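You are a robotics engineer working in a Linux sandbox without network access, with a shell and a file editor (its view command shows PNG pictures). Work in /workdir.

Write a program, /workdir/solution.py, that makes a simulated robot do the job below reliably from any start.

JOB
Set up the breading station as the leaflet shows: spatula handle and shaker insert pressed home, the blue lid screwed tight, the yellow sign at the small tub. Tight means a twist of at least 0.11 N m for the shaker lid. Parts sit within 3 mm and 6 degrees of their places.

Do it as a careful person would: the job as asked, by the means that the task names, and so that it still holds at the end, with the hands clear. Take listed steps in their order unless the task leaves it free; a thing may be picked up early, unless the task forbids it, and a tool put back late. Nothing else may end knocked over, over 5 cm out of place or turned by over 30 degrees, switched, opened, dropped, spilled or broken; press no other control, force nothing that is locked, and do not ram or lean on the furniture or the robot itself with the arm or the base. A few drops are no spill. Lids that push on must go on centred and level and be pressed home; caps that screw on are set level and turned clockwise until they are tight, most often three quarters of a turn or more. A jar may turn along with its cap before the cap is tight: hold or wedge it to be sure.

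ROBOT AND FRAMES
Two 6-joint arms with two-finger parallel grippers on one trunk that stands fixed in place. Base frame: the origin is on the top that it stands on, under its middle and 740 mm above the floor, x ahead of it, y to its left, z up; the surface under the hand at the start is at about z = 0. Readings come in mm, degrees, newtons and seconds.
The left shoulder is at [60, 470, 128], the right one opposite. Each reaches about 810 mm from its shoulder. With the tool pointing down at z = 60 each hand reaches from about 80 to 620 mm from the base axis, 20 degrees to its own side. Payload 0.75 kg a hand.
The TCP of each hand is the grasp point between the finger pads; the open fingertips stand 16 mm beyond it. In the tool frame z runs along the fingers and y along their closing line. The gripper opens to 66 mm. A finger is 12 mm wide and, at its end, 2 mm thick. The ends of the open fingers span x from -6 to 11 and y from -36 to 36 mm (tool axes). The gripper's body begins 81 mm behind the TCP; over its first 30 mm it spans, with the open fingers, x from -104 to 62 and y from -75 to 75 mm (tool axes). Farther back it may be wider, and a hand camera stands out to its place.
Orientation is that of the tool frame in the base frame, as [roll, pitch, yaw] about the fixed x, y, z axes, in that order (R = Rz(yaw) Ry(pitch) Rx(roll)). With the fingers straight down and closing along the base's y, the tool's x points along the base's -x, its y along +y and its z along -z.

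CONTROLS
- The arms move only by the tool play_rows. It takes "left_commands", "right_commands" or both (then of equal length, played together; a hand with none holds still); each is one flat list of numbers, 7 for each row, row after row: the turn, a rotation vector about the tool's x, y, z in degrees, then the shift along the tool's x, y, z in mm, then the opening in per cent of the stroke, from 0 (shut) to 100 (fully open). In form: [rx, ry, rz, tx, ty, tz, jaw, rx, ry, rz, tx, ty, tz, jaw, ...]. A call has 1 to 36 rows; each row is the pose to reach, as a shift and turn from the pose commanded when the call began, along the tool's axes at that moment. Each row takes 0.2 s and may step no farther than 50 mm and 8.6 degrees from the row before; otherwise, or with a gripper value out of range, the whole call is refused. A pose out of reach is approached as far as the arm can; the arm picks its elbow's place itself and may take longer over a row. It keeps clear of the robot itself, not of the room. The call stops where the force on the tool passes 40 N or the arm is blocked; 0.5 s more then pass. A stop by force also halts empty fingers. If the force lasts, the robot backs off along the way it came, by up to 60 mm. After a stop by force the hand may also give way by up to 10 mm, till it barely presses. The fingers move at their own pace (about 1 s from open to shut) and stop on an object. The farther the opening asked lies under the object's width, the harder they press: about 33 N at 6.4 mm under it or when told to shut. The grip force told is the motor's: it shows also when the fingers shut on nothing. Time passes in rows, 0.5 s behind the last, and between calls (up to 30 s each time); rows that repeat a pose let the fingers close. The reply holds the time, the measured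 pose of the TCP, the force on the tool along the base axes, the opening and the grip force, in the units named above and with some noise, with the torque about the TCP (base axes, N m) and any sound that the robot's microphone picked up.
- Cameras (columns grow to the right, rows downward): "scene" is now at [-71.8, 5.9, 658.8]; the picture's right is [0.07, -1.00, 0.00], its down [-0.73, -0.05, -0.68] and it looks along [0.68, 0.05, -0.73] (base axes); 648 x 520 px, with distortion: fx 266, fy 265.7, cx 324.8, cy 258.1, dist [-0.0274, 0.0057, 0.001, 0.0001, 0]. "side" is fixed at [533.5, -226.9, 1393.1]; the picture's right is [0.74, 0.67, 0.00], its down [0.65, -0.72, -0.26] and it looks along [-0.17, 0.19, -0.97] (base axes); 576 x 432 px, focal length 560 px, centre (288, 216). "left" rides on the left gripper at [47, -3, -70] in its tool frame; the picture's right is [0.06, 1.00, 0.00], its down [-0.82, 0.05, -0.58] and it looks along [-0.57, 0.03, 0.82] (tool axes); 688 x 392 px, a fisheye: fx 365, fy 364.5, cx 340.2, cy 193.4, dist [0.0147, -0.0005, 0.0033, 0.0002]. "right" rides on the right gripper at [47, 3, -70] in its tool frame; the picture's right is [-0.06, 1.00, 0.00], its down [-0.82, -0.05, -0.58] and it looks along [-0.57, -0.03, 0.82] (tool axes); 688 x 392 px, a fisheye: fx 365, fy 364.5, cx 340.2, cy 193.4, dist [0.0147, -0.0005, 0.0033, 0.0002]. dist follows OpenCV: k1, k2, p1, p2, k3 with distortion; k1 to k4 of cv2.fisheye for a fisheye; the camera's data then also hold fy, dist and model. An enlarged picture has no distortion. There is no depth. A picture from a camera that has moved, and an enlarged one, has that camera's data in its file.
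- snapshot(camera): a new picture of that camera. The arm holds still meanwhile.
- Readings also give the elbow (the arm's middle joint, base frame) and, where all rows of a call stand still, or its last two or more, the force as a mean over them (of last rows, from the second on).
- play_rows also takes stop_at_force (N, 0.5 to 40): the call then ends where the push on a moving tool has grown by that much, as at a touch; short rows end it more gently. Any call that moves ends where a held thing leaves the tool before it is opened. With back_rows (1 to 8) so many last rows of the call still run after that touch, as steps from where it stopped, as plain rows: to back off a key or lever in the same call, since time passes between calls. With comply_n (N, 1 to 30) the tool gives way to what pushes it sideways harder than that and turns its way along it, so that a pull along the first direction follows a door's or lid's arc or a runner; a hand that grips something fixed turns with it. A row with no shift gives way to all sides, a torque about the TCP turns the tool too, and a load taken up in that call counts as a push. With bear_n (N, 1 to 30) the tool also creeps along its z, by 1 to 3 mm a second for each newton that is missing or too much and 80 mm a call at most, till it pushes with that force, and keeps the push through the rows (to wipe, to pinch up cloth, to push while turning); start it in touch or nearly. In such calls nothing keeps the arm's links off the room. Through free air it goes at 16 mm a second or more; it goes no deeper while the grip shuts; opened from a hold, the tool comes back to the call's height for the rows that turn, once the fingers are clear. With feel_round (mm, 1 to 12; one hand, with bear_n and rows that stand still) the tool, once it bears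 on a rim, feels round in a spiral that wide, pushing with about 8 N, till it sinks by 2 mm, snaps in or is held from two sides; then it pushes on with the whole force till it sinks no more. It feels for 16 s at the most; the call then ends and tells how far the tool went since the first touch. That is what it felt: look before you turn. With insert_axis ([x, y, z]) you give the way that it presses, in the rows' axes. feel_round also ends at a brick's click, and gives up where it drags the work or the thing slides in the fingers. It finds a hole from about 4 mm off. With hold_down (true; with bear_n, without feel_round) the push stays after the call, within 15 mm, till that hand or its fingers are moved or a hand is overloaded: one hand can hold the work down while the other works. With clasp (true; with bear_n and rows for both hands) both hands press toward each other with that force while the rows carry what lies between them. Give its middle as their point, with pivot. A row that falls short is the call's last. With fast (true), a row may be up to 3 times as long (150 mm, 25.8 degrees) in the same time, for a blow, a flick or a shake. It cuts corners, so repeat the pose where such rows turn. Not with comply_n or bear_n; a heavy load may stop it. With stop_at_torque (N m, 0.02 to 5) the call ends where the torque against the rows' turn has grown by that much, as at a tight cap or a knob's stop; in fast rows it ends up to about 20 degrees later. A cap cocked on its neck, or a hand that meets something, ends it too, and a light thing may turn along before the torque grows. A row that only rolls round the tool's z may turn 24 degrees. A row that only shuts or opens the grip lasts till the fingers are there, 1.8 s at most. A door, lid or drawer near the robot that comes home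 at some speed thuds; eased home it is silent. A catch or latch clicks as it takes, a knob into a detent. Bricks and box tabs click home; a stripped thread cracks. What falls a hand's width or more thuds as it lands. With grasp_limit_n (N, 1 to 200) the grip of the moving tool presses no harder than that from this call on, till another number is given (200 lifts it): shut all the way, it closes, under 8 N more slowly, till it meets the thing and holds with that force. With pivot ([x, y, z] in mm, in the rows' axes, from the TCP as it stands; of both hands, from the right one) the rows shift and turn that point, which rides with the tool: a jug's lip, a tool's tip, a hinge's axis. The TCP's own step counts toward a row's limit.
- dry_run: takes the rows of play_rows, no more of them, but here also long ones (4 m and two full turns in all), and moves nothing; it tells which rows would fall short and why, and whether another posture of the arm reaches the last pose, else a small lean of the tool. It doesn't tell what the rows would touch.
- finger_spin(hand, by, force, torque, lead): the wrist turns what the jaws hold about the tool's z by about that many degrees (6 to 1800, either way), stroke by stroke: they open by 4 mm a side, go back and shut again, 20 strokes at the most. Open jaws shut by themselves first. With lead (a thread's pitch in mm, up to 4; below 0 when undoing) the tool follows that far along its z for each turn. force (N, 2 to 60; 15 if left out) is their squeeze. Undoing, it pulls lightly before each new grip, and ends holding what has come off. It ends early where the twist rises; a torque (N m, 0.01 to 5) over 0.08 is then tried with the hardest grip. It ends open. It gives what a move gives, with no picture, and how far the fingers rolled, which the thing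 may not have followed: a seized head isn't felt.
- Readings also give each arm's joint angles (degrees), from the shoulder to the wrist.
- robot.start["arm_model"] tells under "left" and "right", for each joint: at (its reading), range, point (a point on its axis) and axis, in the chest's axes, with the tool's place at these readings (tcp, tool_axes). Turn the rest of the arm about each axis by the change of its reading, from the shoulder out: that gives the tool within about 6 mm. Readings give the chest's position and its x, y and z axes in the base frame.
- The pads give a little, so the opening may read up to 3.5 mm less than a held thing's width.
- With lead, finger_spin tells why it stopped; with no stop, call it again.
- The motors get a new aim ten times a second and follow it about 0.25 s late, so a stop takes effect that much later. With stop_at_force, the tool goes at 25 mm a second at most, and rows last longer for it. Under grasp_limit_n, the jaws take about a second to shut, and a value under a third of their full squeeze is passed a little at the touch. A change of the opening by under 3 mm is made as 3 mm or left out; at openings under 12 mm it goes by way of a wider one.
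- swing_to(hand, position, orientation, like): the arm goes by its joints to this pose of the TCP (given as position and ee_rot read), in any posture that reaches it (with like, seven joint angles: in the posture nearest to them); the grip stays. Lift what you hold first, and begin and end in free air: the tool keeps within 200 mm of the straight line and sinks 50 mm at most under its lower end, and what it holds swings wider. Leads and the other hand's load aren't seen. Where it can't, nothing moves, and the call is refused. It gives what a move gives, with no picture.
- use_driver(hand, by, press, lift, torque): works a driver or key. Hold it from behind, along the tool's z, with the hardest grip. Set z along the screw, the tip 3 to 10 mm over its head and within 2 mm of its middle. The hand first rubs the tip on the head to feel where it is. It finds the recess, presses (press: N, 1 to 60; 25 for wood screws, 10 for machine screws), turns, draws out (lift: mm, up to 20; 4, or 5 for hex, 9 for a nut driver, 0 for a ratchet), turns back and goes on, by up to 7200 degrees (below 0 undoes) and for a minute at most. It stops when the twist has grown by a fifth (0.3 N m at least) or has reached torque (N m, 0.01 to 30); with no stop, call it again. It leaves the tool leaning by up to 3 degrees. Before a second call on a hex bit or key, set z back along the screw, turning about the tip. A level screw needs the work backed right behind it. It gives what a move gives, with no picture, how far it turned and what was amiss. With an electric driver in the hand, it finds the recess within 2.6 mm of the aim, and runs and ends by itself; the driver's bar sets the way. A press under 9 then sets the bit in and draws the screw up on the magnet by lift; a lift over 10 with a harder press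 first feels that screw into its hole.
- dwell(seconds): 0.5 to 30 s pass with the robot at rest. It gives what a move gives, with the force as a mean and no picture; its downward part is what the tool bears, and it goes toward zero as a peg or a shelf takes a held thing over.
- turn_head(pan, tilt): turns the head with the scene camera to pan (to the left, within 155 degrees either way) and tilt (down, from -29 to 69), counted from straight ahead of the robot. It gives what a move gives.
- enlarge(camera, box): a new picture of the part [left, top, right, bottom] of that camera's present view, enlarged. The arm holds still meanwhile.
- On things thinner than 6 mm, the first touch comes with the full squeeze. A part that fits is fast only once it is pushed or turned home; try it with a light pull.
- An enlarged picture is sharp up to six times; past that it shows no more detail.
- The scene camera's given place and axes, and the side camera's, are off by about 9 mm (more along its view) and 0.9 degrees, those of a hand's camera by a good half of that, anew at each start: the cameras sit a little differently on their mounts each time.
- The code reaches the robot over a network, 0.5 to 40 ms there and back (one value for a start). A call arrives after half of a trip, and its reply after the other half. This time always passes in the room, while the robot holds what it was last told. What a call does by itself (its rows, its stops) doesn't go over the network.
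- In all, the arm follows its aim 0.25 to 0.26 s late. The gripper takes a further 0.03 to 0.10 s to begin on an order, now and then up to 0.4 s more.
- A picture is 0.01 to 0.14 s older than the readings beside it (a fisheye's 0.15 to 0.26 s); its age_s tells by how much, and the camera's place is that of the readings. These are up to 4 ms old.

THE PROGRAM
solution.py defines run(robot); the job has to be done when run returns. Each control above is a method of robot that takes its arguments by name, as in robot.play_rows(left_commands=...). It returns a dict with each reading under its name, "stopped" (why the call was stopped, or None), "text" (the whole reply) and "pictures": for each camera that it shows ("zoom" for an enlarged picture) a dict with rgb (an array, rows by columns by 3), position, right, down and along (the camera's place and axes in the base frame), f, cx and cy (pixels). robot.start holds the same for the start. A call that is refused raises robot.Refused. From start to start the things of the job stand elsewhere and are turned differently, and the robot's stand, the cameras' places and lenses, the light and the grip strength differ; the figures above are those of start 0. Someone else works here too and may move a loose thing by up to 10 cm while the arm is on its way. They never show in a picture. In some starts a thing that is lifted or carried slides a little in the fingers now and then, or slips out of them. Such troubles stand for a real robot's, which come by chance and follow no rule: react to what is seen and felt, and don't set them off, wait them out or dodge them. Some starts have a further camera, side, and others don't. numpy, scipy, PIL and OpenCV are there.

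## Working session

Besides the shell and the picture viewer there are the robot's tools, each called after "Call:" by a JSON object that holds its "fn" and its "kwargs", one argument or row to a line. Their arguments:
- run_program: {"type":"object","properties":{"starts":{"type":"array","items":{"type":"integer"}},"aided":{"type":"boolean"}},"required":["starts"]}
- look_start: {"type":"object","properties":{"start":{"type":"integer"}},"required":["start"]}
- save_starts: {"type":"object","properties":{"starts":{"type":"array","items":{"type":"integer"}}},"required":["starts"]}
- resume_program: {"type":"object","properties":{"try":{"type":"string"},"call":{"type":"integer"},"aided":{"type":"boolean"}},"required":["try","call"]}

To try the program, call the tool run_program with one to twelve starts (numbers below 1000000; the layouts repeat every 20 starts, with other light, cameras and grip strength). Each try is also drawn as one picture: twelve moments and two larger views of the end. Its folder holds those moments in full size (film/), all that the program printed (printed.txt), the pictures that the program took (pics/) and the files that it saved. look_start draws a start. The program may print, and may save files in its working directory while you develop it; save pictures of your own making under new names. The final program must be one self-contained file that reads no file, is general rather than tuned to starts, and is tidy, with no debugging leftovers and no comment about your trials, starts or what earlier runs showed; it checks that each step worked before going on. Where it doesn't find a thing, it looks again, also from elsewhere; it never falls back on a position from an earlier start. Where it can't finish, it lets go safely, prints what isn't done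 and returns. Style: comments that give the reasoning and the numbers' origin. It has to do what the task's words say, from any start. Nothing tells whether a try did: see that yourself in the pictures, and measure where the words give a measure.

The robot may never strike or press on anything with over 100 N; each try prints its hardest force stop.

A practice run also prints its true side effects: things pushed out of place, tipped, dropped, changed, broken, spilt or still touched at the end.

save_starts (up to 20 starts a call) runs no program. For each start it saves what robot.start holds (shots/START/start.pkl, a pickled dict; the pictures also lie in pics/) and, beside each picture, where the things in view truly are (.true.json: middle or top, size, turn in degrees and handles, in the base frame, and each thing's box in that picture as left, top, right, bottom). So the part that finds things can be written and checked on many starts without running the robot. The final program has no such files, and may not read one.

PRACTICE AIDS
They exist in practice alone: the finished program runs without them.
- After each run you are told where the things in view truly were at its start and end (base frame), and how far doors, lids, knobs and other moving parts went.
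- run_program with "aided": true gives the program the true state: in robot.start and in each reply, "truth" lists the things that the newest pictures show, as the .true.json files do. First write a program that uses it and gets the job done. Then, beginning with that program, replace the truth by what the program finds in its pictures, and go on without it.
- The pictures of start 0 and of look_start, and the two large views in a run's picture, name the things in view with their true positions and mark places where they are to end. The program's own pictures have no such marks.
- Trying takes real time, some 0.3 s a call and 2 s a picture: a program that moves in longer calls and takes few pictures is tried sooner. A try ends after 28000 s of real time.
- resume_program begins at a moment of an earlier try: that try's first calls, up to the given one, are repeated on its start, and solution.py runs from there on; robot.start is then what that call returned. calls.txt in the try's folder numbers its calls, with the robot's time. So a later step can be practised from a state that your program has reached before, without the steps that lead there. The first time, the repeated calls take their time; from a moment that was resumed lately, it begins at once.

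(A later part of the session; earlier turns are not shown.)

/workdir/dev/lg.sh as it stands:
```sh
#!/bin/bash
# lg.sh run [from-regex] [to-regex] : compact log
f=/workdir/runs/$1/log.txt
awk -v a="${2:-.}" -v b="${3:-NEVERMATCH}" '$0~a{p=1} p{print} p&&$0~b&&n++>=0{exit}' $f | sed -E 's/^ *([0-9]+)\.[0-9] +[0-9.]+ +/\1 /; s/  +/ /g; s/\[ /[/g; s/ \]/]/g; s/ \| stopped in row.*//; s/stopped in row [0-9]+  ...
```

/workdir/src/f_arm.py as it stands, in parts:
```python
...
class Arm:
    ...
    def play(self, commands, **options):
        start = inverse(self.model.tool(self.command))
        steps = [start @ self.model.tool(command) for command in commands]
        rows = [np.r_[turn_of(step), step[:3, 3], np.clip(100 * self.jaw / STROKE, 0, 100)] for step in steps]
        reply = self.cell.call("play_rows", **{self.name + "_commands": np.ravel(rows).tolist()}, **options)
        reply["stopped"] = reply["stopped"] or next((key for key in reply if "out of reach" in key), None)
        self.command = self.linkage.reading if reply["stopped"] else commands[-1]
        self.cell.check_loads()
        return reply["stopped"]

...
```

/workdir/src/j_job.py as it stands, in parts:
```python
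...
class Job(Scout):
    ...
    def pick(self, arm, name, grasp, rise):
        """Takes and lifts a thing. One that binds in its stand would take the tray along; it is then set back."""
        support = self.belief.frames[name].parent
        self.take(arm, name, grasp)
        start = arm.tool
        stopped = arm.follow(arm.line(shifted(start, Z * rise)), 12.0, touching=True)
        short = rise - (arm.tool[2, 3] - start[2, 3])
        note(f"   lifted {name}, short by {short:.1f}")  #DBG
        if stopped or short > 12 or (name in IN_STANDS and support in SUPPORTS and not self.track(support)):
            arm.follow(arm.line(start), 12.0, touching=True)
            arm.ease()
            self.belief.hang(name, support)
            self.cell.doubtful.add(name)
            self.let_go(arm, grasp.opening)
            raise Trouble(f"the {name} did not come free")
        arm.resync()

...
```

Call:
{"fn": "run_program", "kwargs": {
  "starts": [20,21,23,29,32,33,37,39],
  "aided": true
}}

```text
start 20: the program ran to its end; ended at 684 s after 458 calls; force stops 0; side effects: breading mayo sign is still touched; picture: runs/015_start20/film.png
truly, at the start (base frame, mm): breading board middle [373.0, 67.0, 27.0], turned -90.0 degrees; small breading tub middle [270.0, 415.0, 26.0], turned -77.0 degrees; mayo sign middle [287.0, 296.0, 25.0], turned -77.0 degrees; large breading tub middle [433.0, 443.0, 29.0], turned -77.0 degrees; crumbs sign middle [365.0, 314.0, 25.0], turned -77.0 degrees; crumb sifter middle [439.0, -215.0, 33.0], turned -76.0 degrees; spatula head middle [364.0, -344.0, 42.0], turned -76.0 degrees; herb shaker middle [317.0, -225.0, 50.0], turned -76.0 degrees; spatula handle middle [484.0, -322.0, 89.0], turned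 -76.0 degrees; shaker insert middle [238.0, -251.0, 10.0], turned -76.0 degrees; shaker lid middle [269.0, -346.0, 17.0], turned -76.0 degrees; utensil tray middle [368.0, -279.0, 22.0], turned -76.0 degrees; breading station leaflet middle [623.0, 67.0, 133.0], turned -90.0 degrees; tub tray middle [367.0, 392.0, 7.0], turned -77.0 degrees
truly, at the end (base frame, mm): breading board middle [374.0, 67.0, 27.0], turned -90.0 degrees; small breading tub middle [356.0, 149.0, 34.0], turned -90.0 degrees; mayo sign middle [272.0, 150.0, 48.0], turned -90.0 degrees; large breading tub middle [355.0, -8.0, 37.0], turned -90.0 degrees; crumbs sign middle [365.0, 314.0, 25.0], turned -77.0 degrees; crumb sifter middle [355.0, -9.0, 45.0], turned -90.0 degrees; spatula head middle [457.0, 151.0, 50.0], turned -90.0 degrees; herb shaker middle [457.0, -7.0, 58.0], turned -90.0 degrees; spatula handle middle [453.0, 151.0, 152.0], turned -91.0 degrees; shaker insert middle [457.0, -7.0, 101.0], turned -166.0 degrees; shaker lid middle [457.0, -7.0, 103.0], turned 158.0 degrees; utensil tray middle [367.0, -279.0, 22.0], turned -76.0 degrees; tub tray middle [367.0, 392.0, 7.0], turned -77.0 degrees; breading station leaflet middle [623.0, 67.0, 133.0], turned -90.0 degrees
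not yet
not yet
not yet
the yellow sign and its place are not both to be seen
the yellow sign and its place are not both to be seen
the yellow sign and its place are not both to be seen
cpu 174 pictures 186

start 21: the program ran to its end; ended at 453 s after 359 calls; force stops 0; side effects: breading lid is still touched; picture: runs/015_start21/film.png
truly, at the start (base frame, mm): breading board middle [373.0, 67.0, 27.0], turned -90.0 degrees; small breading tub middle [271.0, 406.0, 26.0], turned -76.0 degrees; mayo sign middle [290.0, 288.0, 25.0], turned -76.0 degrees; large breading tub middle [433.0, 436.0, 29.0], turned -76.0 degrees; crumbs sign middle [368.0, 307.0, 25.0], turned -76.0 degrees; crumb sifter middle [411.0, -214.0, 33.0], turned -73.0 degrees; spatula head middle [343.0, -348.0, 42.0], turned -73.0 degrees; herb shaker middle [291.0, -231.0, 50.0], turned -73.0 degrees; spatula handle middle [462.0, -319.0, 89.0], turned -73.0 degrees; shaker insert middle [213.0, -260.0, 10.0], turned -73.0 degrees; shaker lid middle [248.0, -354.0, 17.0], turned -73.0 degrees; utensil tray middle [343.0, -283.0, 22.0], turned -73.0 degrees; breading station leaflet middle [623.0, 67.0, 133.0], turned -90.0 degrees; tub tray middle [369.0, 384.0, 7.0], turned -76.0 degrees
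truly, at the end (base frame, mm): breading board middle [373.0, 67.0, 27.0], turned -90.0 degrees; small breading tub middle [271.0, 406.0, 26.0], turned -76.0 degrees; mayo sign middle [290.0, 288.0, 25.0], turned -76.0 degrees; large breading tub middle [433.0, 436.0, 29.0], turned -76.0 degrees; crumbs sign middle [368.0, 307.0, 25.0], turned -76.0 degrees; crumb sifter middle [410.0, -215.0, 33.0], turned -73.0 degrees; spatula head middle [457.0, 152.0, 50.0], turned -90.0 degrees; herb shaker middle [457.0, -8.0, 94.0], turned -106.0 degrees; spatula handle middle [461.0, 152.0, 152.0], turned -89.0 degrees; shaker insert middle [457.0, -8.0, 137.0], turned 176.0 degrees; shaker lid middle [457.0, -8.0, 139.0], turned 148.0 degrees; breading station leaflet middle [623.0, 67.0, 133.0], turned -90.0 degrees; tub tray middle [369.0, 384.0, 7.0], turned -76.0 degrees; utensil tray middle [342.0, -283.0, 22.0], turned -73.0 degrees
the right hand met something on its way to the spatula handle
the lid does not sit right
the lid and its place are not both to be seen
the lid and its place are not both to be seen
cpu 109 pictures 144

start 23: the program ran to its end; ended at 684 s after 469 calls; force stops 0; side effects: none; picture: runs/015_start23/film.png
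truly, at the start (base frame, mm): breading board middle [323.0, 117.0, 27.0], turned -90.0 degrees; small breading tub middle [250.0, 534.0, 26.0], turned -95.0 degrees; mayo sign middle [230.0, 415.0, 25.0], turned -95.0 degrees; large breading tub middle [414.0, 510.0, 29.0], turned -95.0 degrees; crumbs sign middle [310.0, 408.0, 25.0], turned -95.0 degrees; crumb sifter middle [392.0, -149.0, 33.0], turned -81.0 degrees; spatula head middle [305.0, -271.0, 42.0], turned -81.0 degrees; herb shaker middle [270.0, -148.0, 50.0], turned -81.0 degrees; spatula handle middle [427.0, -260.0, 89.0], turned -81.0 degrees; shaker insert middle [189.0, -166.0, 10.0], turned -81.0 degrees; shaker lid middle [211.0, -264.0, 17.0], turned -81.0 degrees; breading station leaflet middle [573.0, 117.0, 133.0], turned -90.0 degrees; utensil tray middle [315.0, -207.0, 22.0], turned -81.0 degrees; tub tray middle [336.0, 482.0, 7.0], turned -95.0 degrees
truly, at the end (base frame, mm): breading board middle [323.0, 117.0, 27.0], turned -90.0 degrees; small breading tub middle [304.0, 199.0, 34.0], turned -90.0 degrees; mayo sign middle [221.0, 200.0, 33.0], turned -90.0 degrees; large breading tub middle [305.0, 42.0, 37.0], turned -90.0 degrees; crumbs sign middle [221.0, 42.0, 33.0], turned -90.0 degrees; crumb sifter middle [304.0, 40.0, 45.0], turned -90.0 degrees; spatula head middle [406.0, 202.0, 50.0], turned -90.0 degrees; herb shaker middle [406.0, 43.0, 58.0], turned -90.0 degrees; spatula handle middle [406.0, 202.0, 152.0], turned -89.0 degrees; shaker insert middle [406.0, 43.0, 101.0], turned 14.0 degrees; shaker lid middle [406.0, 43.0, 103.0], turned 166.0 degrees; tub tray middle [336.0, 482.0, 7.0], turned -95.0 degrees
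not yet
not yet
not yet
cpu 172 pictures 182

start 29: the program ran to its end; ended at 760 s after 540 calls; force stops 0; side effects: none; picture: runs/015_start29/film.png
truly, at the start (base frame, mm): breading board middle [373.0, -33.0, 27.0], turned -90.0 degrees; small breading tub middle [242.0, 335.0, 26.0], turned -74.0 degrees; mayo sign middle [264.0, 216.0, 25.0], turned -74.0 degrees; large breading tub middle [403.0, 369.0, 29.0], turned -74.0 degrees; crumbs sign middle [341.0, 238.0, 25.0], turned -74.0 degrees; crumb sifter middle [432.0, -290.0, 33.0], turned -83.0 degrees; spatula head middle [340.0, -409.0, 42.0], turned -83.0 degrees; herb shaker middle [310.0, -284.0, 50.0], turned -83.0 degrees; spatula handle middle [462.0, -402.0, 89.0], turned -83.0 degrees; shaker insert middle [228.0, -299.0, 10.0], turned -83.0 degrees; shaker lid middle [246.0, -398.0, 17.0], turned -83.0 degrees; utensil tray middle [353.0, -345.0, 22.0], turned -83.0 degrees; breading station leaflet middle [634.0, -24.0, 133.0], turned -90.0 degrees; tub tray middle [340.0, 315.0, 7.0], turned -74.0 degrees
truly, at the end (base frame, mm): breading board middle [361.0, -60.0, 27.0], turned -93.0 degrees; small breading tub middle [347.0, 22.0, 34.0], turned -93.0 degrees; mayo sign middle [264.0, 28.0, 33.0], turned -94.0 degrees; large breading tub middle [338.0, -134.0, 37.0], turned -93.0 degrees; crumbs sign middle [254.0, -128.0, 33.0], turned -93.0 degrees; crumb sifter middle [339.0, -135.0, 45.0], turned -93.0 degrees; spatula head middle [448.0, 20.0, 50.0], turned -93.0 degrees; herb shaker middle [440.0, -138.0, 58.0], turned -93.0 degrees; spatula handle middle [442.0, 20.0, 152.0], turned -94.0 degrees; shaker insert middle [440.0, -138.0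, 101.0], turned 43.0 degrees; shaker lid middle [440.0, -138.0, 103.0], turned 43.0 degrees; utensil tray middle [352.0, -352.0, 22.0], turned -85.0 degrees; tub tray middle [340.0, 315.0, 7.0], turned -74.0 degrees
not yet
not yet
not yet
the sifter does not sit right
the yellow sign does not sit right
cpu 179 pictures 219

start 32: the program ran to its end; ended at 498 s after 348 calls; force stops 0; side effects: breading lid is still touched; picture: runs/015_start32/film.png
truly, at the start (base frame, mm): breading board middle [373.0, 117.0, 27.0], turned -90.0 degrees; small breading tub middle [250.0, 494.0, 26.0], turned -78.0 degrees; mayo sign middle [265.0, 375.0, 25.0], turned -78.0 degrees; large breading tub middle [414.0, 518.0, 29.0], turned -78.0 degrees; crumbs sign middle [343.0, 391.0, 25.0], turned -78.0 degrees; crumb sifter middle [438.0, -160.0, 33.0], turned -71.0 degrees; spatula head middle [374.0, -296.0, 42.0], turned -71.0 degrees; herb shaker middle [318.0, -181.0, 50.0], turned -71.0 degrees; spatula handle middle [492.0, -263.0, 89.0], turned -71.0 degrees; shaker insert middle [241.0, -213.0, 10.0], turned -71.0 degrees; shaker lid middle [280.0, -305.0, 17.0], turned -71.0 degrees; utensil tray middle [372.0, -231.0, 22.0], turned -71.0 degrees; breading station leaflet middle [623.0, 117.0, 133.0], turned -90.0 degrees; tub tray middle [348.0, 468.0, 7.0], turned -78.0 degrees
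truly, at the end (base frame, mm): breading board middle [374.0, 118.0, 27.0], turned -90.0 degrees; small breading tub middle [250.0, 494.0, 26.0], turned -78.0 degrees; mayo sign middle [265.0, 375.0, 25.0], turned -78.0 degrees; large breading tub middle [414.0, 518.0, 29.0], turned -78.0 degrees; crumbs sign middle [343.0, 391.0, 25.0], turned -78.0 degrees; crumb sifter middle [438.0, -160.0, 33.0], turned -71.0 degrees; spatula head middle [457.0, 203.0, 50.0], turned -90.0 degrees; herb shaker middle [458.0, 44.0, 94.0], turned -122.0 degrees; spatula handle middle [464.0, 203.0, 152.0], turned -89.0 degrees; shaker insert middle [458.0, 44.0, 137.0], turned 69.0 degrees; shaker lid middle [458.0, 44.0, 139.0], turned 10.0 degrees; breading station leaflet middle [623.0, 117.0, 133.0], turned -90.0 degrees; utensil tray middle [373.0, -231.0, 22.0], turned -71.0 degrees
the lid does not sit right
the lid and its place are not both to be seen
the lid and its place are not both to be seen
cpu 107 pictures 135

start 33: the program ran to its end; ended at 680 s after 483 calls; force stops 0; side effects: breading crumb sign is still touched; picture: runs/015_start33/film.png
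truly, at the start (base frame, mm): breading board middle [373.0, 17.0, 27.0], turned -90.0 degrees; small breading tub middle [249.0, 368.0, 26.0], turned -77.0 degrees; mayo sign middle [265.0, 249.0, 25.0], turned -77.0 degrees; large breading tub middle [412.0, 394.0, 29.0], turned -77.0 degrees; crumbs sign middle [343.0, 266.0, 25.0], turned -77.0 degrees; crumb sifter middle [446.0, -232.0, 33.0], turned -78.0 degrees; spatula head middle [365.0, -358.0, 42.0], turned -78.0 degrees; herb shaker middle [324.0, -237.0, 50.0], turned -78.0 degrees; spatula handle middle [487.0, -341.0, 89.0], turned -78.0 degrees; shaker insert middle [244.0, -259.0, 10.0], turned -78.0 degrees; shaker lid middle [271.0, -356.0, 17.0], turned -78.0 degrees; utensil tray middle [372.0, -293.0, 22.0], turned -78.0 degrees; breading station leaflet middle [623.0, 17.0, 133.0], turned -90.0 degrees; tub tray middle [347.0, 344.0, 7.0], turned -77.0 degrees
truly, at the end (base frame, mm): breading board middle [374.0, 18.0, 27.0], turned -90.0 degrees; small breading tub middle [355.0, 100.0, 34.0], turned -90.0 degrees; mayo sign middle [271.0, 100.0, 33.0], turned -90.0 degrees; large breading tub middle [354.0, -58.0, 37.0], turned -90.0 degrees; crumbs sign middle [299.0, -38.0, 109.0], turned -88.0 degrees; crumb sifter middle [353.0, -59.0, 45.0], turned -90.0 degrees; spatula head middle [456.0, 103.0, 50.0], turned -90.0 degrees; herb shaker middle [456.0, -57.0, 58.0], turned -90.0 degrees; spatula handle middle [456.0, 103.0, 152.0], turned -90.0 degrees; shaker insert middle [456.0, -57.0, 101.0], turned -122.0 degrees; shaker lid middle [456.0, -57.0, 103.0], turned 88.0 degrees; utensil tray middle [373.0, -293.0, 22.0], turned -78.0 degrees; breading station leaflet middle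 [623.0, 17.0, 133.0], turned -90.0 degrees; tub tray middle [347.0, 344.0, 7.0], turned -77.0 degrees
not yet
not yet
not yet
the sifter does not sit right
the left arm was stopped on its way: left hand out of reach, approached as far as the arm can
the left arm was stopped on its way: left hand out of reach, approached as far as the arm can
the left arm was stopped on its way: left hand out of reach, approached as far as the arm can
cpu 163 pictures 183

start 37: the program ran to its end; ended at 842 s after 542 calls; force stops 0; side effects: none; picture: runs/015_start37/film.png
truly, at the start (base frame, mm): breading board middle [336.0, 67.0, 27.0], turned -179.0 degrees; small breading tub middle [286.0, 468.0, 26.0], turned -87.0 degrees; mayo sign middle [283.0, 347.0, 25.0], turned -87.0 degrees; large breading tub middle [451.0, 467.0, 29.0], turned -87.0 degrees; crumbs sign middle [363.0, 352.0, 25.0], turned -87.0 degrees; crumb sifter middle [434.0, -173.0, 33.0], turned -76.0 degrees; spatula head middle [357.0, -302.0, 42.0], turned -76.0 degrees; herb shaker middle [312.0, -182.0, 50.0], turned -76.0 degrees; spatula handle middle [477.0, -281.0, 89.0], turned -76.0 degrees; shaker insert middle [233.0, -206.0, 10.0], turned -76.0 degrees; shaker lid middle [262.0, -302.0, 17.0], turned -76.0 degrees; utensil tray middle [362.0, -237.0, 22.0], turned -76.0 degrees; breading station leaflet middle [623.0, 67.0, 133.0], turned -90.0 degrees; tub tray middle [378.0, 428.0, 7.0], turned -87.0 degrees
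truly, at the end (base frame, mm): breading board middle [336.0, 67.0, 27.0], turned -179.0 degrees; small breading tub middle [419.0, 87.0, 34.0], turned -179.0 degrees; mayo sign middle [417.0, 170.0, 33.0], turned -179.0 degrees; large breading tub middle [262.0, 84.0, 37.0], turned -180.0 degrees; crumbs sign middle [261.0, 167.0, 33.0], turned -179.0 degrees; crumb sifter middle [261.0, 85.0, 45.0], turned -180.0 degrees; spatula head middle [423.0, -14.0, 50.0], turned -179.0 degrees; herb shaker middle [264.0, -18.0, 58.0], turned -179.0 degrees; spatula handle middle [423.0, -14.0, 152.0], turned -179.0 degrees; shaker insert middle [264.0, -18.0, 101.0], turned 122.0 degrees; shaker lid middle [264.0, -18.0, 103.0], turned 105.0 degrees; tub tray middle [378.0, 429.0, 7.0], turned -87.0 degrees
not yet
not yet
not yet
the large tub did not go in
the sifter does not sit right
cpu 180 pictures 200

start 39: the program ran to its end; ended at 1085 s after 730 calls; force stops 0; side effects: none; picture: runs/015_start39/film.png
truly, at the start (base frame, mm): breading board middle [373.0, 117.0, 27.0], turned -90.0 degrees; small breading tub middle [264.0, 508.0, 26.0], turned -82.0 degrees; mayo sign middle [270.0, 388.0, 25.0], turned -82.0 degrees; large breading tub middle [429.0, 520.0, 29.0], turned -82.0 degrees; crumbs sign middle [349.0, 399.0, 25.0], turned -82.0 degrees; crumb sifter middle [435.0, -158.0, 33.0], turned -81.0 degrees; spatula head middle [347.0, -279.0, 42.0], turned -81.0 degrees; herb shaker middle [313.0, -156.0, 50.0], turned -81.0 degrees; spatula handle middle [469.0, -269.0, 89.0], turned -81.0 degrees; shaker insert middle [232.0, -173.0, 10.0], turned -81.0 degrees; shaker lid middle [253.0, -271.0, 17.0], turned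 -81.0 degrees; utensil tray middle [358.0, -215.0, 22.0], turned -81.0 degrees; breading station leaflet middle [623.0, 117.0, 133.0], turned -90.0 degrees; tub tray middle [359.0, 476.0, 7.0], turned -82.0 degrees
truly, at the end (base frame, mm): breading board middle [371.0, 118.0, 27.0], turned -90.0 degrees; small breading tub middle [351.0, 199.0, 34.0], turned -90.0 degrees; mayo sign middle [269.0, 200.0, 33.0], turned -90.0 degrees; large breading tub middle [353.0, 43.0, 37.0], turned -90.0 degrees; crumbs sign middle [270.0, 44.0, 33.0], turned -90.0 degrees; crumb sifter middle [352.0, 43.0, 45.0], turned -89.0 degrees; spatula head middle [455.0, 203.0, 50.0], turned -90.0 degrees; herb shaker middle [455.0, 44.0, 58.0], turned -90.0 degrees; spatula handle middle [469.0, -269.0, 89.0], turned -81.0 degrees; shaker insert middle [455.0, 44.0, 101.0], turned -76.0 degrees; shaker lid middle [455.0, 44.0, 103.0], turned 178.0 degrees; tub tray middle [359.0, 476.0, 7.0], turned -82.0 degrees
the spatula head does not sit right
the spatula head does not sit right
the spatula head does not sit right
the shaker is not seen in its place
not yet
not yet
not yet
the sifter does not sit right
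the sifter does not sit right
cpu 236 pictures 274
```

```bash
cd /workdir && for s in 20 21 23 29 32 33 37 39; do echo "== $s"; grep -h "TROUBLE\|SEATED\|FIND\|heard\|lifted\|left the tool" runs/015_start$s/log.txt | sed -E 's/^ *([0-9]+)\.[0-9] +[0-9.]+ +/\1 /; s/.insert_axis.: \[[^]]*\],? ?//; s/F\[.*heard:/heard/; s/play_rows //; s/spatula //; s/, short by//; s/ fast False//' | cut -c1-70 | grep -v "not yet" | tr '\n' ';'; echo; done
```

```text
== 20
79 lifted head 1.1;140 SEATED head;163 lifted handle -0.0;221 #143 r 8 {'bear_n': 15, } heard snap;226 SEATED handle fast True;251 lifted shaker 0.1;279 SEATED shaker;304 lifted insert 1.3;335 #226 r 8 {'bear_n': 24, } heard snap;340 SEATED insert fast True;363 lifted lid 1.3;403 SEATED lid;430 lifted small tub 1.8;451 SEATED small tub;469 lifted large tub 2.8;506 SEATED large tub;532 lifted sifter 1.6;579 SEATED sifter;605 lifted yellow sign 1.5;622 TROUBLE the yellow sign and its place are not both to be seen;651 TROUBLE the yellow sign and its place are not both to be seen;680 TROUBLE the yellow sign and its place are not both to be seen;
== 21
80 lifted head 1.2;137 SEATED head;156 TROUBLE the right hand met something on its way to the handle;168 lifted handle 0.2;220 #177 l 8 {'bear_n': 15, } heard snap;225 SEATED handle fast True;250 lifted shaker 0.1;276 SEATED shaker;299 lifted insert 0.1;338 #268 r 8 {'bear_n': 24, } heard snap;344 SEATED insert fast True;368 lifted lid -0.9;402 TROUBLE the lid does not sit right;422 lifted lid 5.9;430 TROUBLE the lid and its place are not both to be seen;449 TROUBLE the lid and its place are not both to be seen;
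== 23
82 lifted head -0.4;125 SEATED head;144 lifted handle -0.5;186 #141 l 8 {'bear_n': 15, } heard snap;191 SEATED handle fast True;209 lifted shaker 2.4;238 SEATED shaker;266 lifted insert 0.4;304 #231 l 8 {'bear_n': 18, } heard snap;310 SEATED insert fast True;340 lifted lid 0.3;391 SEATED lid;413 lifted small tub 1.5;432 SEATED small tub;447 lifted large tub 1.5;484 SEATED large tub;508 lifted sifter 0.6;558 SEATED sifter;581 lifted yellow sign 0.6;611 SEATED yellow sign;636 lifted orange sign -0.5;667 SEATED orange sign;
== 29
74 lifted head 0.9;136 SEATED head;158 lifted handle 1.1;185 #127 r 8 {'bear_n': 15, } heard snap;190 SEATED handle fast True;212 lifted shaker 1.2;237 SEATED shaker;263 lifted insert 0.6;288 #207 r 8 {'bear_n': 18, } heard snap;293 SEATED insert fast True;320 lifted lid -0.4;375 SEATED lid;398 lifted small tub 1.0;413 SEATED small tub;435 lifted large tub 0.6;455 SEATED large tub;478 lifted sifter 0.7;504 TROUBLE the sifter does not sit right;522 lifted sifter 2.2;579 SEATED sifter;603 lifted yellow sign -0.2;633 TROUBLE the yellow sign does not sit right;654 lifted yellow sign 0.5;686 SEATED yellow sign;713 lifted orange sign -0.7;742 SEATED orange sign;
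== 32
84 lifted head -0.0;133 SEATED head;155 lifted handle 1.1;202 #158 l 8 {'bear_n': 15, } heard snap;207 SEATED handle fast True;231 lifted shaker 0.2;261 SEATED shaker;290 lifted insert -0.5;343 #247 r 8 {'bear_n': 24, } heard snap;348 SEATED insert fast True;377 lifted lid 0.4;430 TROUBLE the lid does not sit right;461 lifted lid 5.3;470 TROUBLE the lid and its place are not both to be seen;492 TROUBLE the lid and its place are not both to be seen;
== 33
75 lifted head -0.9;113 SEATED head;136 lifted handle -1.6;169 #127 r 8 {'bear_n': 19, } heard snap;174 SEATED handle fast True;193 lifted shaker -1.0;218 SEATED shaker;243 lifted insert 0.1;285 #224 r 8 {'bear_n': 24, } heard snap;290 SEATED insert fast True;316 lifted lid -1.4;367 SEATED lid;391 lifted small tub -0.6;408 SEATED small tub;425 lifted large tub 2.2;446 SEATED large tub;469 lifted sifter -1.9;510 TROUBLE the sifter does not sit right;523 lifted sifter -0.4;569 SEATED sifter;593 lifted yellow sign 0.0;623 SEATED yellow sign;648 lifted orange sign 0.6;674 TROUBLE the left arm was stopped on its way: left hand out of reac;677 TROUBLE the left arm was stopped on its way: left hand out of reac;679 TROUBLE the left arm was stopped on its way: left hand out of reac;
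== 37
74 lifted head 1.4;120 SEATED head;143 lifted handle 0.0;193 #129 r 8 {'bear_n': 11, } heard snap;199 SEATED handle fast True;221 lifted shaker 1.3;264 SEATED shaker;293 lifted insert 0.6;327 #227 r 8 {'bear_n': 18, } heard snap;333 SEATED insert fast True;357 lifted lid 1.7;426 SEATED lid;450 lifted small tub 0.8;472 SEATED small tub;493 lifted large tub 0.6;547 TROUBLE the large tub did not go in;565 SEATED large tub;603 lifted sifter 0.6;658 TROUBLE the sifter does not sit right;689 lifted sifter 0.7;708 SEATED sifter;723 lifted yellow sign -0.3;767 SEATED yellow sign;794 lifted orange sign -0.5;826 SEATED orange sign;
== 39
81 lifted head 0.4;170 TROUBLE the head does not sit right;198 lifted head 0.2;264 TROUBLE the head does not sit right;288 lifted head 1.0;364 TROUBLE the head does not sit right;392 lifted shaker 1.5;452 TROUBLE the shaker is not seen in its place;452 FIND shaker;492 lifted shaker 2.1;519 SEATED shaker;554 lifted insert 1.3;582 #375 l 8 {'bear_n': 24, } heard snap;587 SEATED insert fast True;616 lifted lid 0.1;672 SEATED lid;700 lifted small tub 0.6;718 SEATED small tub;742 lifted large tub 3.7;772 SEATED large tub;806 lifted sifter 2.4;853 TROUBLE the sifter does not sit right;882 lifted sifter 0.1;902 TROUBLE the sifter does not sit right;916 lifted sifter 1.5;959 SEATED sifter;982 lifted yellow sign 1.1;1009 SEATED yellow sign;1033 lifted orange sign 0.2;1069 SEATED orange sign;
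```

```bash
cd /workdir && W=170 dev/lg.sh 015_start39 "lifted spatula head" "TROUBLE" | grep -v "picture\|lag \|nudge\|settle\|route" | tail -62
```

```text
108 spatula head: q 0.82 n 260 sur 4 step [1. 1.4 5.9] [-0.7 -0.4 -0.6]
108 board: q 0.76 n 260 sur 2 step [1.4 0.4 -1.1] [0.2 -0.2 0.1]
108 spatula head: q 0.46 n 260 sur 0 step [-0. -0.1 -0.] [0.1 -0.1 0.2]
108 board: q 0.85 n 144 sur 2 step [-0.1 0.2 0.3] [0.2 -0. -0.1]
108 spatula head: q 0.52 n 260 sur 1 step [-0.3 0.1 -0.3] [-0. 0.3 0.1]
108 STATE spatula head vs board sd [0.42 0.31 0.34 0.21 0.23 0.25]; slid [1. -0.4 -6.4 0. 0.5 0.4]; truth-est [-0.9 -0.9 -4.1] yaw 1 tilt 1/0 age 0
112 #77 l 4 F[1.1, 0.7, 3.6] T[0.11, 0.14, 0.0] w10.8 
113 #78 l 3 F[-11.2, 2.0, -0.7] T[0.15, -0.04, 0.13] w10.8 
114 #79 l 2 F[-9.6, 1.7, -2.7] T[0.04, -0.08, 0.1] w10.8 
115 #80 l 3 F[11.3, -4.4, -1.4] T[0.11, 0.08, -0.07] w10.8 
116 #81 l 2 F[10.0, -3.4, -1.3] T[0.1, 0.11, -0.04] w10.8 
117 #82 l 2 F[9.9, -3.1, 0.1] T[0.11, 0.11, -0.03] w10.8 
118 #83 l 2 F[9.0, -2.8, -0.9] T[0.1, 0.13, -0.04] w10.8 
119 board: q 0.39 n 234 sur 1 step [0.2 0.1 0.1] [0. -0. -0.]
119 spatula head: q 0.82 n 260 sur 0 step [0.1 -0.4 0.1] [-0.2 -0. -0.]
119 board: q 0.78 n 260 sur 0 step [-0. -0.1 -0.1] [0. -0.1 0.]
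119 spatula head: q 0.46 n 260 sur 0 step [0. -0.1 -0.2] [-0. 0. 0.1]
119 board: q 0.84 n 112 sur 1 step [-0. 0.1 0.2] [0.2 -0. -0.1]
119 spatula head: q 0.51 n 260 sur 1 step [0.2 -0. -0.3] [0. 0. 0.1]
119 STATE spatula head vs board sd [0.34 0.24 0.31 0.17 0.2 0.18]; slid [1.1 -0.5 -6. 0.2 0.7 0.3]; truth-est [-0.5 -0.8 -4.] yaw 1 tilt 1/1 age 0
119 off spatula head: [-0.5 -0.8 45.5 -0.6 -0.1 0.]
119 === CHECKPOINT lined up spatula head call 87
121 #88 l 1 F[-8.1, 3.0, -0.6] T[-0.07, 0.08, -0.08] w10.8 
121 off spatula head: [1.7 -0.2 41.3 -0. -0.4 0.1]
122 #89 l 2 F[2.7, -0.8, 4.1] T[0.09, 0.13, -0.05] w10.8 
122 off spatula head: [1.2 -0.4 36.6 -0. -0.4 -0.1]
123 #90 l 2 F[2.0, -1.4, 3.7] T[0.09, 0.14, -0.06] w10.8 
123 off spatula head: [1.8 0.1 31. 0.2 -0.3 0.1]
124 #91 l 2 F[1.9, 0.1, 3.6] T[0.08, 0.17, -0.03] w10.8 
124 off spatula head: [1. -0. 25. 0. -0.3 0.1]
125 #92 l 2 F[1.0, -0.9, 4.0] T[0.12, 0.16, -0.05] w10.8 
125 off spatula head: [0.8 -0.2 16.6 0. -0.3 0.]
126 #93 l 2 F[2.4, 0.2, 4.2] T[0.05, 0.16, -0.03] w10.8 
126 off spatula head: [0.9 0. 7.8 0. -0.2 -0.1]
126 #94 l 2 F[-0.1, 1.1, 7.9] T[0.05, 0.27, -0.22] w10.8 
126 off spatula head: [1.1 -0.5 3.7 -0.2 -0.4 -0.3]
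143 #95 l 5 {'bear_n': 12, 'feel_round': 2.5} F[-6.4, 1.3, 7.7] T[-0.18, -0.08, 0.26] w10.8 went: [0.6, -0.3, -0.9]
145 #96 l 5 {'bear_n': 1, 'comply_n': 1.5} F[-4.2, -0.2, 2.5] T[-0.23, -0.23, 0.16] w10.8 
145 off spatula head: [0.9 -1.4 3. -1.1 -0.2 -0.3]
146 #97 l 1 F[-3.3, 1.5, 7.3] T[-0.4, 0.09, -0.12] w10.8 
146 off spatula head: [0.8 -0.6 2.8 -0.4 0. -0.2]
162 #98 l 5 {'bear_n': 12, 'feel_round': 2.5} F[-6.1, 0.3, 7.8] T[-0.11, -0.1, 0.23] w10.8 went: [1.0, -0.3, -1.0]
164 #99 l 5 {'bear_n': 1, 'comply_n': 1.5} F[4.5, -2.8, 3.4] T[-0.27, -0.03, -0.1] w10.8 
164 off spatula head: [2.2 -0.8 1.8 -0.3 -0.3 -0.7]
165 #100 l 1 F[5.7, -1.7, 7.3] T[-0.25, 0.06, -0.22] w10.8 
165 off spatula head: [2.2 -0.4 1.6 -0. -0.4 -0.4]
166 #101 l 5 {'bear_n': 1, 'comply_n': 1.5} F[6.6, -2.7, 5.5] T[-0.32, 0.02, -0.1] w10.8 
166 off spatula head: [2.3 -0.2 1.7 0.1 -0.5 -0.2]
167 #102 l 2 F[-1.7, -0.1, 2.1] T[-0.07, -0.18, 0.04] w18.7 
169 #103 l 4 F[-0.9, -0.9, -4.9] T[-0.08, -0.16, 0.01] w18.7 
170 board: q 0.57 n 260 sur 0 step [0.8 -0. -0.] [-0. -0. -0.2]
170 board: q 0.59 n 260 sur 0 step [0.3 0.2 0.] [0. -0. -0.1]
170 tracked board [0.3 0.2 -0.1]
170 board: q 0.45 n 260 sur 2 step [0.5 -0.2 0.] [0. -0. -0.2]
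170 spatula head: q 0.80 n 204 sur 1 step [0.8 -0.5 2.3] [-0.6 -0.3 -0.]
170 board: q 0.76 n 260 sur 3 step [0.6 -0.6 -0.7] [0. -0.1 0.1]
170 spatula head: q 0.67 n 160 sur 0 step [0.3 0.3 0.] [0.1 -0.4 0.2]
170 board: q 0.89 n 190 sur 2 step [-0.2 -0.1 0.1] [0. 0. -0.3]
170 spatula head: q 0.50 n 260 sur 1 step [-0.2 -0.1 -0.4] [0. 0.2 -0.1]
170 STATE spatula head vs board sd [0.49 0.35 0.34 0.27 0.32 0.2]; truth-est [-1.4 -0.6 -2.5] yaw -0 tilt 0/1 age 0
170 off spatula head: [0.7 0.1 3. -0.5 -0.5 0.2]
170 TROUBLE the spatula head does not sit right
```

```bash
cd /workdir && grep -n "picture" runs/015_start39/log.txt | awk '$2>=107 && $2<=171' | awk '{print $2,$5,$6,$8}' | tr '\n' ';'; cat dev/mos.py; python3 dev/mos.py 3 0.75 runs/015_start39/over/0{33,34,35}_*.jpg runs/015_start39/over/0{38,39,40}_*.jpg
```

```text
108.8 33 right 365;108.8 34 scene 1960;108.8 35 left 365;108.8 36 right 1079;119.2 37 scene 1960;119.2 38 left 365;119.2 39 right 1279;170.2 40 scene 1201;170.2 41 scene 829;170.2 42 scene 1962;170.2 43 left 365;170.2 44 right 1400;170.2 45 scene 1016;170.2 46 scene 1148;170.2 47 scene 1201;170.2 48 scene 829;import sys
from PIL import Image, ImageDraw
def mosaic(fs,cols=3,out='/workdir/m0.png',scale=1.0,labels=None):
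    ims=[Image.open(f).convert('RGB') if isinstance(f,str) else Image.fromarray(f) for f in fs]
    W=int(max(i.width for i in ims)*scale);H=int(max(i.height for i in ims)*scale)
    im=Image.new('RGB',(W*cols,H*((len(ims)+cols-1)//cols)))
    for k,i in enumerate(ims):
        i=i.resize((int(i.width*scale),int(i.height*scale)),Image.LANCZOS)
        ImageDraw.Draw(i).text((3,3),labels[k] if labels else (fs[k].split('/')[-1] if isinstance(fs[k],str) else str(k)),fill=(255,255,0))
        im.paste(i,(W*(k%cols),H*(k//cols)))
    im.save(out)
if __name__=='__main__': mosaic(sys.argv[3:],int(sys.argv[1]),scale=float(sys.argv[2]))
```

```bash
cd /workdir && python3 dev/mos.py 3 0.8 runs/015_start39/over/0{37,38,39,42,43,44}_*.jpg
```

```text
(no output)
```

View /workdir/m0.png

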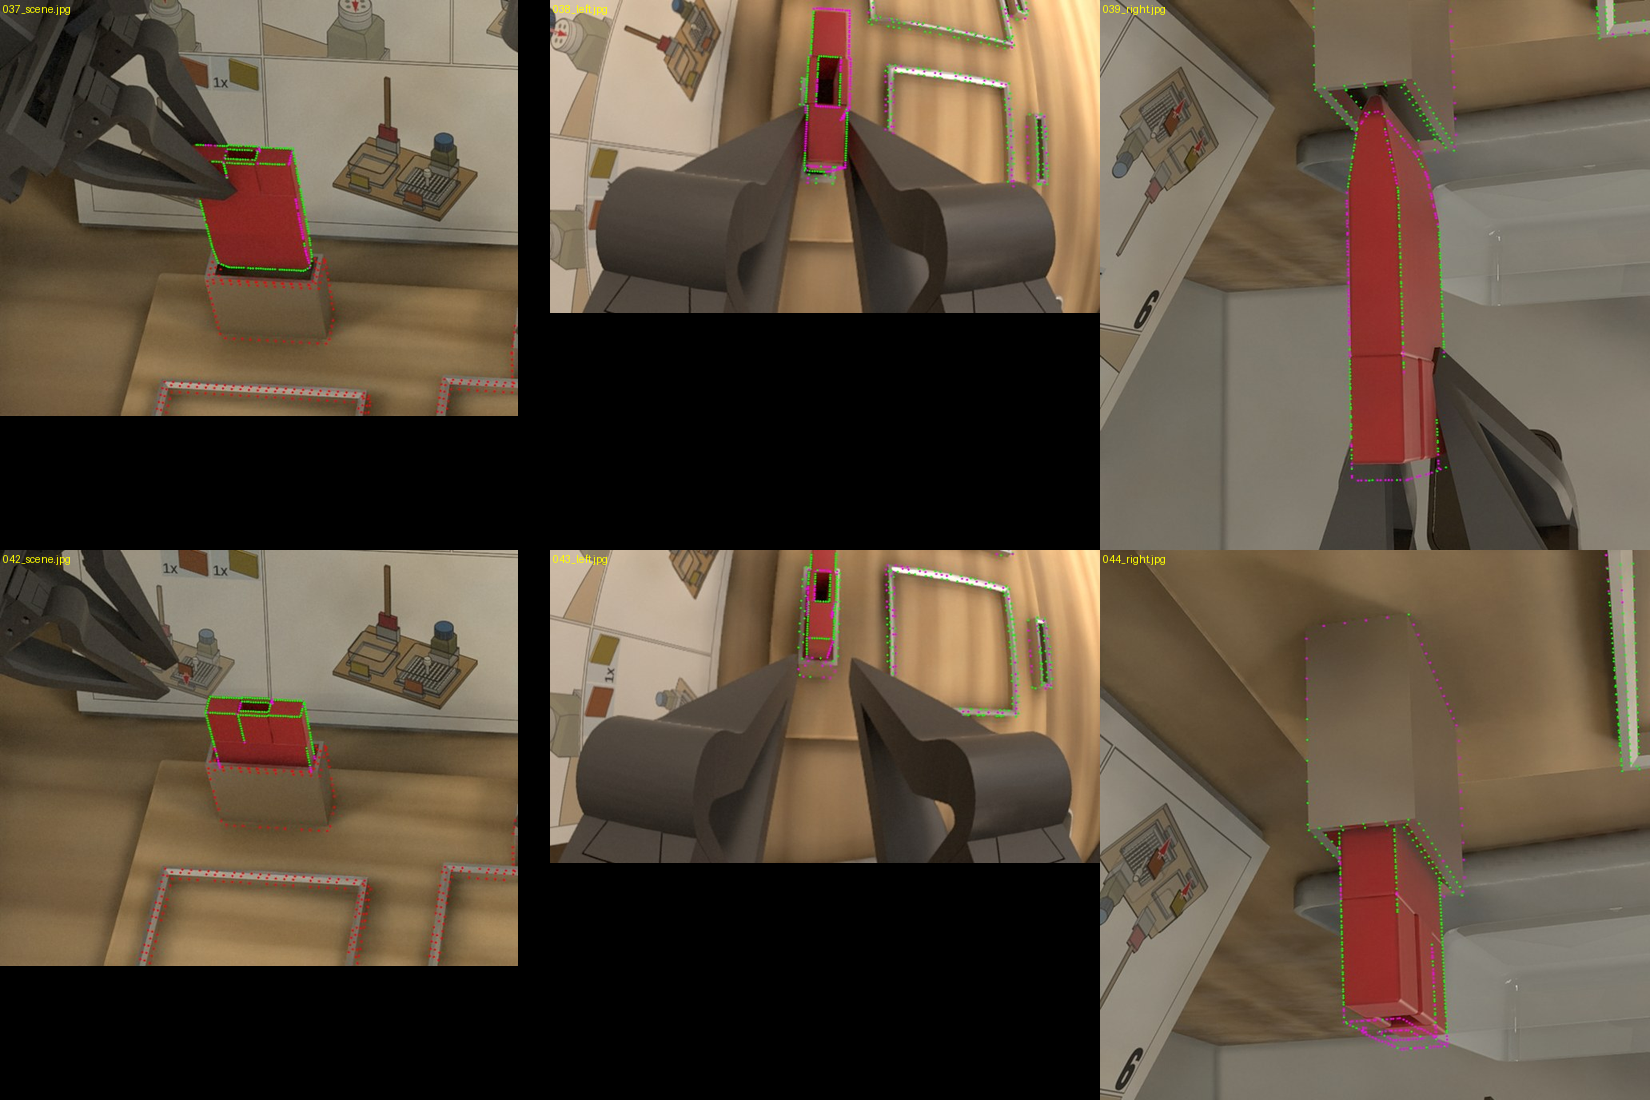

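```bash
cd /workdir && W=150 dev/lg.sh 015_start39 "." "lifted spatula head" | grep -v "lag \|nudge\|settle\|route\|#[0-9]\|seek\|^[0-9]* picture" | cut -c1-140 | head -70; for s in 20 21 23 29 32 33 37 39; do echo $s $(grep -B1 "tracked board" runs/015_start$s/log.txt | grep "board: q" | awk '{print $5}' | head -12); done
```

```text
11 board: q 0.61 n 260 sur 0 step [-0.1 -0.2 -0.1] [0.1 1.2 0.]
11 enter board [400.8 108.6 0.] -89.0
11 board: q 0.51 n 260 sur 1 step [0.5 0.1 -0.] [-0.1 0. -0.1]
11 leaflet: q 0.70 n 254 sur 0 step [0.9 -0. -0.6] [0.1 0.1 0.2]
11 enter leaflet [685.5 102.4 -0.] -88.6
11 leaflet: q 0.58 n 260 sur 6 step [-3.8 0.4 0.7] [-0.4 -0.2 -1.]
11 utensil tray 0: 0.61 0.84
11 utensil tray 180: 0.57 0.00
11 tub tray 0: 0.53 0.01
11 tub tray 180: 0.54 0.02
11 utensil tray: q 0.65 n 260 sur 0 step [-2.3 1.4 2.9] [0.1 0.2 -0.1]
11 enter utensil tray [3.794e+02 -2.215e+02 1.000e-01] -80.3
11 sifter: q 0.73 n 260 sur 1 step [-5.6 1.8 6.3] [0.2 0.7 0.2]
11 enter sifter [466.4 -159.8 4.5] -81.7
11 shaker: q 0.72 n 260 sur 0 step [-1.6 0.8 3.] [-0.1 -0.4 0.2]
11 enter shaker [336.5 -159.4 4.] -80.8
11 lid: q 0.92 n 124 sur 0 step [-1.8 1.4 3.2] [-0.1 -0.1 -0.1]
11 enter lid [272.9 -275.5 4.1] -80.5
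11 insert: q 0.74 n 157 sur 0 step [-3.6 1.9 6.7] [0.1 -0.2 0.]
11 enter insert [251.6 -175.9 4.1] -80.3
11 spatula head: q 0.79 n 123 sur 1 step [1.5 0.2 0.4] [0.7 -0.1 0.]
11 spatula handle: q 0.88 n 88 sur 0 step [-0.1 -0.3 0.] [-0.2 -0.1 -0.]
11 tub tray 0: 0.58 0.71
11 tub tray 180: 0.50 0.00
11 tub tray: q 0.58 n 260 sur 0 step [0.7 1. -1.3] [0.2 -0. 0.]
11 enter tub tray [375.2 488.3 -0.] -81.8
11 large tub: q 0.62 n 260 sur 1 step [-4.1 -4.5 5.2] [-0.6 -0.4 0.1]
11 enter large tub [447.8 526.9 4.9] -82.3
11 small tub: q 0.77 n 260 sur 2 step [-6.2 -7.4 10.3] [0. 0.5 0.7]
11 enter small tub [277.4 506.2 5.5] -81.4
11 yellow sign: q 0.88 n 81 sur 5 step [0.5 -3.8 -0.3] [0.9 -0.5 0.3]
11 orange sign: q 0.89 n 78 sur 3 step [1.3 -2. 0.] [0.6 0.3 0.5]
26 left: q 0.91 n 235 sur 2 step [2.4 -4.4 -3.4] [-0.5 0.1 0.1]
26 board: q 0.75 n 260 sur 7 step [-36.6 -11.7 9.9] [-2. 0.5 -3.6]
26 left: q 0.36 n 195 sur 10 step [-3.4 1.4 -0.2] [-0.2 -1.4 -0.1]
26 STATE left sd [1.2 1.7 1.8 0.4 0.4 0.3] zeros [0.3 0.6 -0.4 2.2 -1. -3.4]; right sd [9.2 12.7 7.4 2.3 2.2 2.8] zeros [0. 0. 0. 0. 0. 0.]
31 left: q 0.96 n 235 sur 1 step [-0.1 -0.2 -0.] [-0.2 0.3 -0.]
31 board: q 0.68 n 260 sur 1 step [1. 2.5 -1.2] [-0.1 -0.2 0.]
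31 left: q 0.28 n 211 sur 4 step [-1.6 1.9 1.6] [-0.3 -0.5 0.4]
31 STATE left sd [1.1 1.1 1.4 0.3 0.2 0.3] zeros [-0. 0.2 -0.1 2.3 -0.8 -4.1]; right sd [9. 12.5 7.4 2.3 2.2 2.8] zeros [0. 0. 0. 0. 0. 0.]
36 left: q 0.95 n 235 sur 0 step [0.1 0. -0.1] [-0. -0.2 0.1]
36 tub tray: q 0.78 n 260 sur 5 step [2. -4.4 -0.6] [-0.2 -0.2 -0.2]
36 large tub: q 0.57 n 260 sur 8 step [-3. -1.2 -1.5] [-0.3 0.5 0.4]
36 small tub: q 0.49 n 260 sur 3 step [0.1 1.3 0.1] [0. 0.1 -0.3]
36 left: q 0.20 n 167 sur 11 step [-1.6 1.9 0.3] [-0.6 -0.3 -0.4]
36 STATE left sd [0.8 1.1 0.9 0.2 0.2 0.3] zeros [-0.3 0.3 -0.5 2.4 -0.6 -4.5]; right sd [8.8 12.5 7.4 2.3 2.2 2.8] zeros [0. 0. 0. 0. 0. 0.
45 right: q 0.94 n 260 sur 7 step [-5.5 -7.2 6.5] [0.1 0.7 -0.4]
45 board: q 0.76 n 260 sur 3 step [-12.2 -4.8 -3.5] [-1.4 -1.6 1.6]
45 right: q 0.67 n 67 sur 10 step [1. -3.4 1.2] [0.4 -0.3 0.5]
45 STATE left sd [2.3 1.7 1.4 0.3 0.4 0.3] zeros [-0.5 0.3 -0.4 2.4 -0.7 -4.5]; right sd [0.7 1. 1.2 0.3 0.3 0.3] zeros [-1.5 0.2 -0.3 1.9 -
49 right: q 0.92 n 260 sur 2 step [-0.3 0.3 -0.4] [-0.3 0.5 -0.2]
49 board: q 0.67 n 260 sur 5 step [0.5 -6.3 -3.9] [-0.1 -0.3 0.]
49 right: q 0.41 n 215 sur 6 step [1.4 2. 1.1] [-0.2 -0.2 0.5]
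49 STATE left sd [2.3 1.7 1.3 0.3 0.4 0.3] zeros [-0.9 0.3 -0.4 2.4 -0.6 -4.5]; right sd [1.1 1.1 1.3 0.3 0.2 0.3] zeros [-1.1 -0.5 0.7 2.2 
54 right: q 0.97 n 260 sur 1 step [0.1 0. -0.3] [0.2 0.2 -0.4]
54 utensil tray: q 0.82 n 260 sur 15 step [-3.6 8.4 -0.9] [0.8 0.2 -0.5]
54 sifter: q 0.53 n 260 sur 2 step [-0.4 -0.9 -0.1] [-0.1 -0.1 0.2]
54 shaker: q 0.31 n 260 sur 0 step [-0.2 -0. -0.] [-0. -0. 0.]
54 right: q 0.36 n 175 sur 12 step [-2.2 -0.7 0.6] [-0.1 0. -1.]
54 STATE left sd [2.3 1.6 1.3 0.3 0.4 0.3] zeros [-1. 0.3 -0.4 2.5 -0.6 -4.4]; right sd [0.7 1.1 0.9 0.2 0.2 0.3] zeros [-0.7 -0.1 0.3 2. -0
59 === CHECKPOINT before spatula head call 41
60 utensil tray: q 0.75 n 260 sur 4 step [2.3 -2.1 1.3] [-0.3 -0.4 -0.7]
60 tracked utensil tray [2.3 -2. -0.7]
60 sifter: q 0.67 n 260 sur 15 step [-6.9 2.9 -0.3] [-0.1 0.1 0.7]
60 shaker: q 0.70 n 260 sur 2 step [2.1 0.2 0.1] [-0. -0.1 0.]
60 lid: q 0.87 n 119 sur 2 step [1.8 -0.2 0.3] [0. -0.1 0.3]
60 insert: q 0.70 n 149 sur 1 step [0.8 0. 0.2] [-0. -0. -0.1]
60 spatula head: q 0.80 n 116 sur 1 step [1.1 0.3 0.2] [-0.1 -0.2 0.1]
60 spatula handle: q 0.89 n 83 sur 0 step [0.3 0.7 -0.] [-0.1 -0.2 0.]
60 tub tray: q 0.67 n 260 sur 1 step [-1.1 1.7 -0.2] [-0.2 -0.3 -0.1]
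20 0.86 0.86 0.86 0.87 0.84 0.83 0.83 0.86 0.83 0.84 0.84 0.80
21 0.84 0.81 0.82 0.84 0.83 0.84 0.82 0.83 0.84 0.83 0.83 0.81
23 0.88 0.83 0.83 0.84 0.83 0.84 0.85 0.84 0.84 0.84 0.84 0.81
29 0.85 0.84 0.84 0.83 0.84 0.82 0.82 0.82 0.82 0.83 0.82 0.87
32 0.89 0.87 0.87 0.86 0.87 0.87 0.85 0.89 0.87 0.86 0.87 0.84
33 0.89 0.85 0.86 0.87 0.86 0.86 0.86 0.86 0.85 0.86 0.85 0.83
37 0.81 0.79 0.78 0.79 0.79 0.74 0.75 0.77 0.77 0.75 0.76 0.74
39 0.59 0.59 0.61 0.59 0.58 0.57 0.59 0.60 0.61 0.58 0.59 0.62
```

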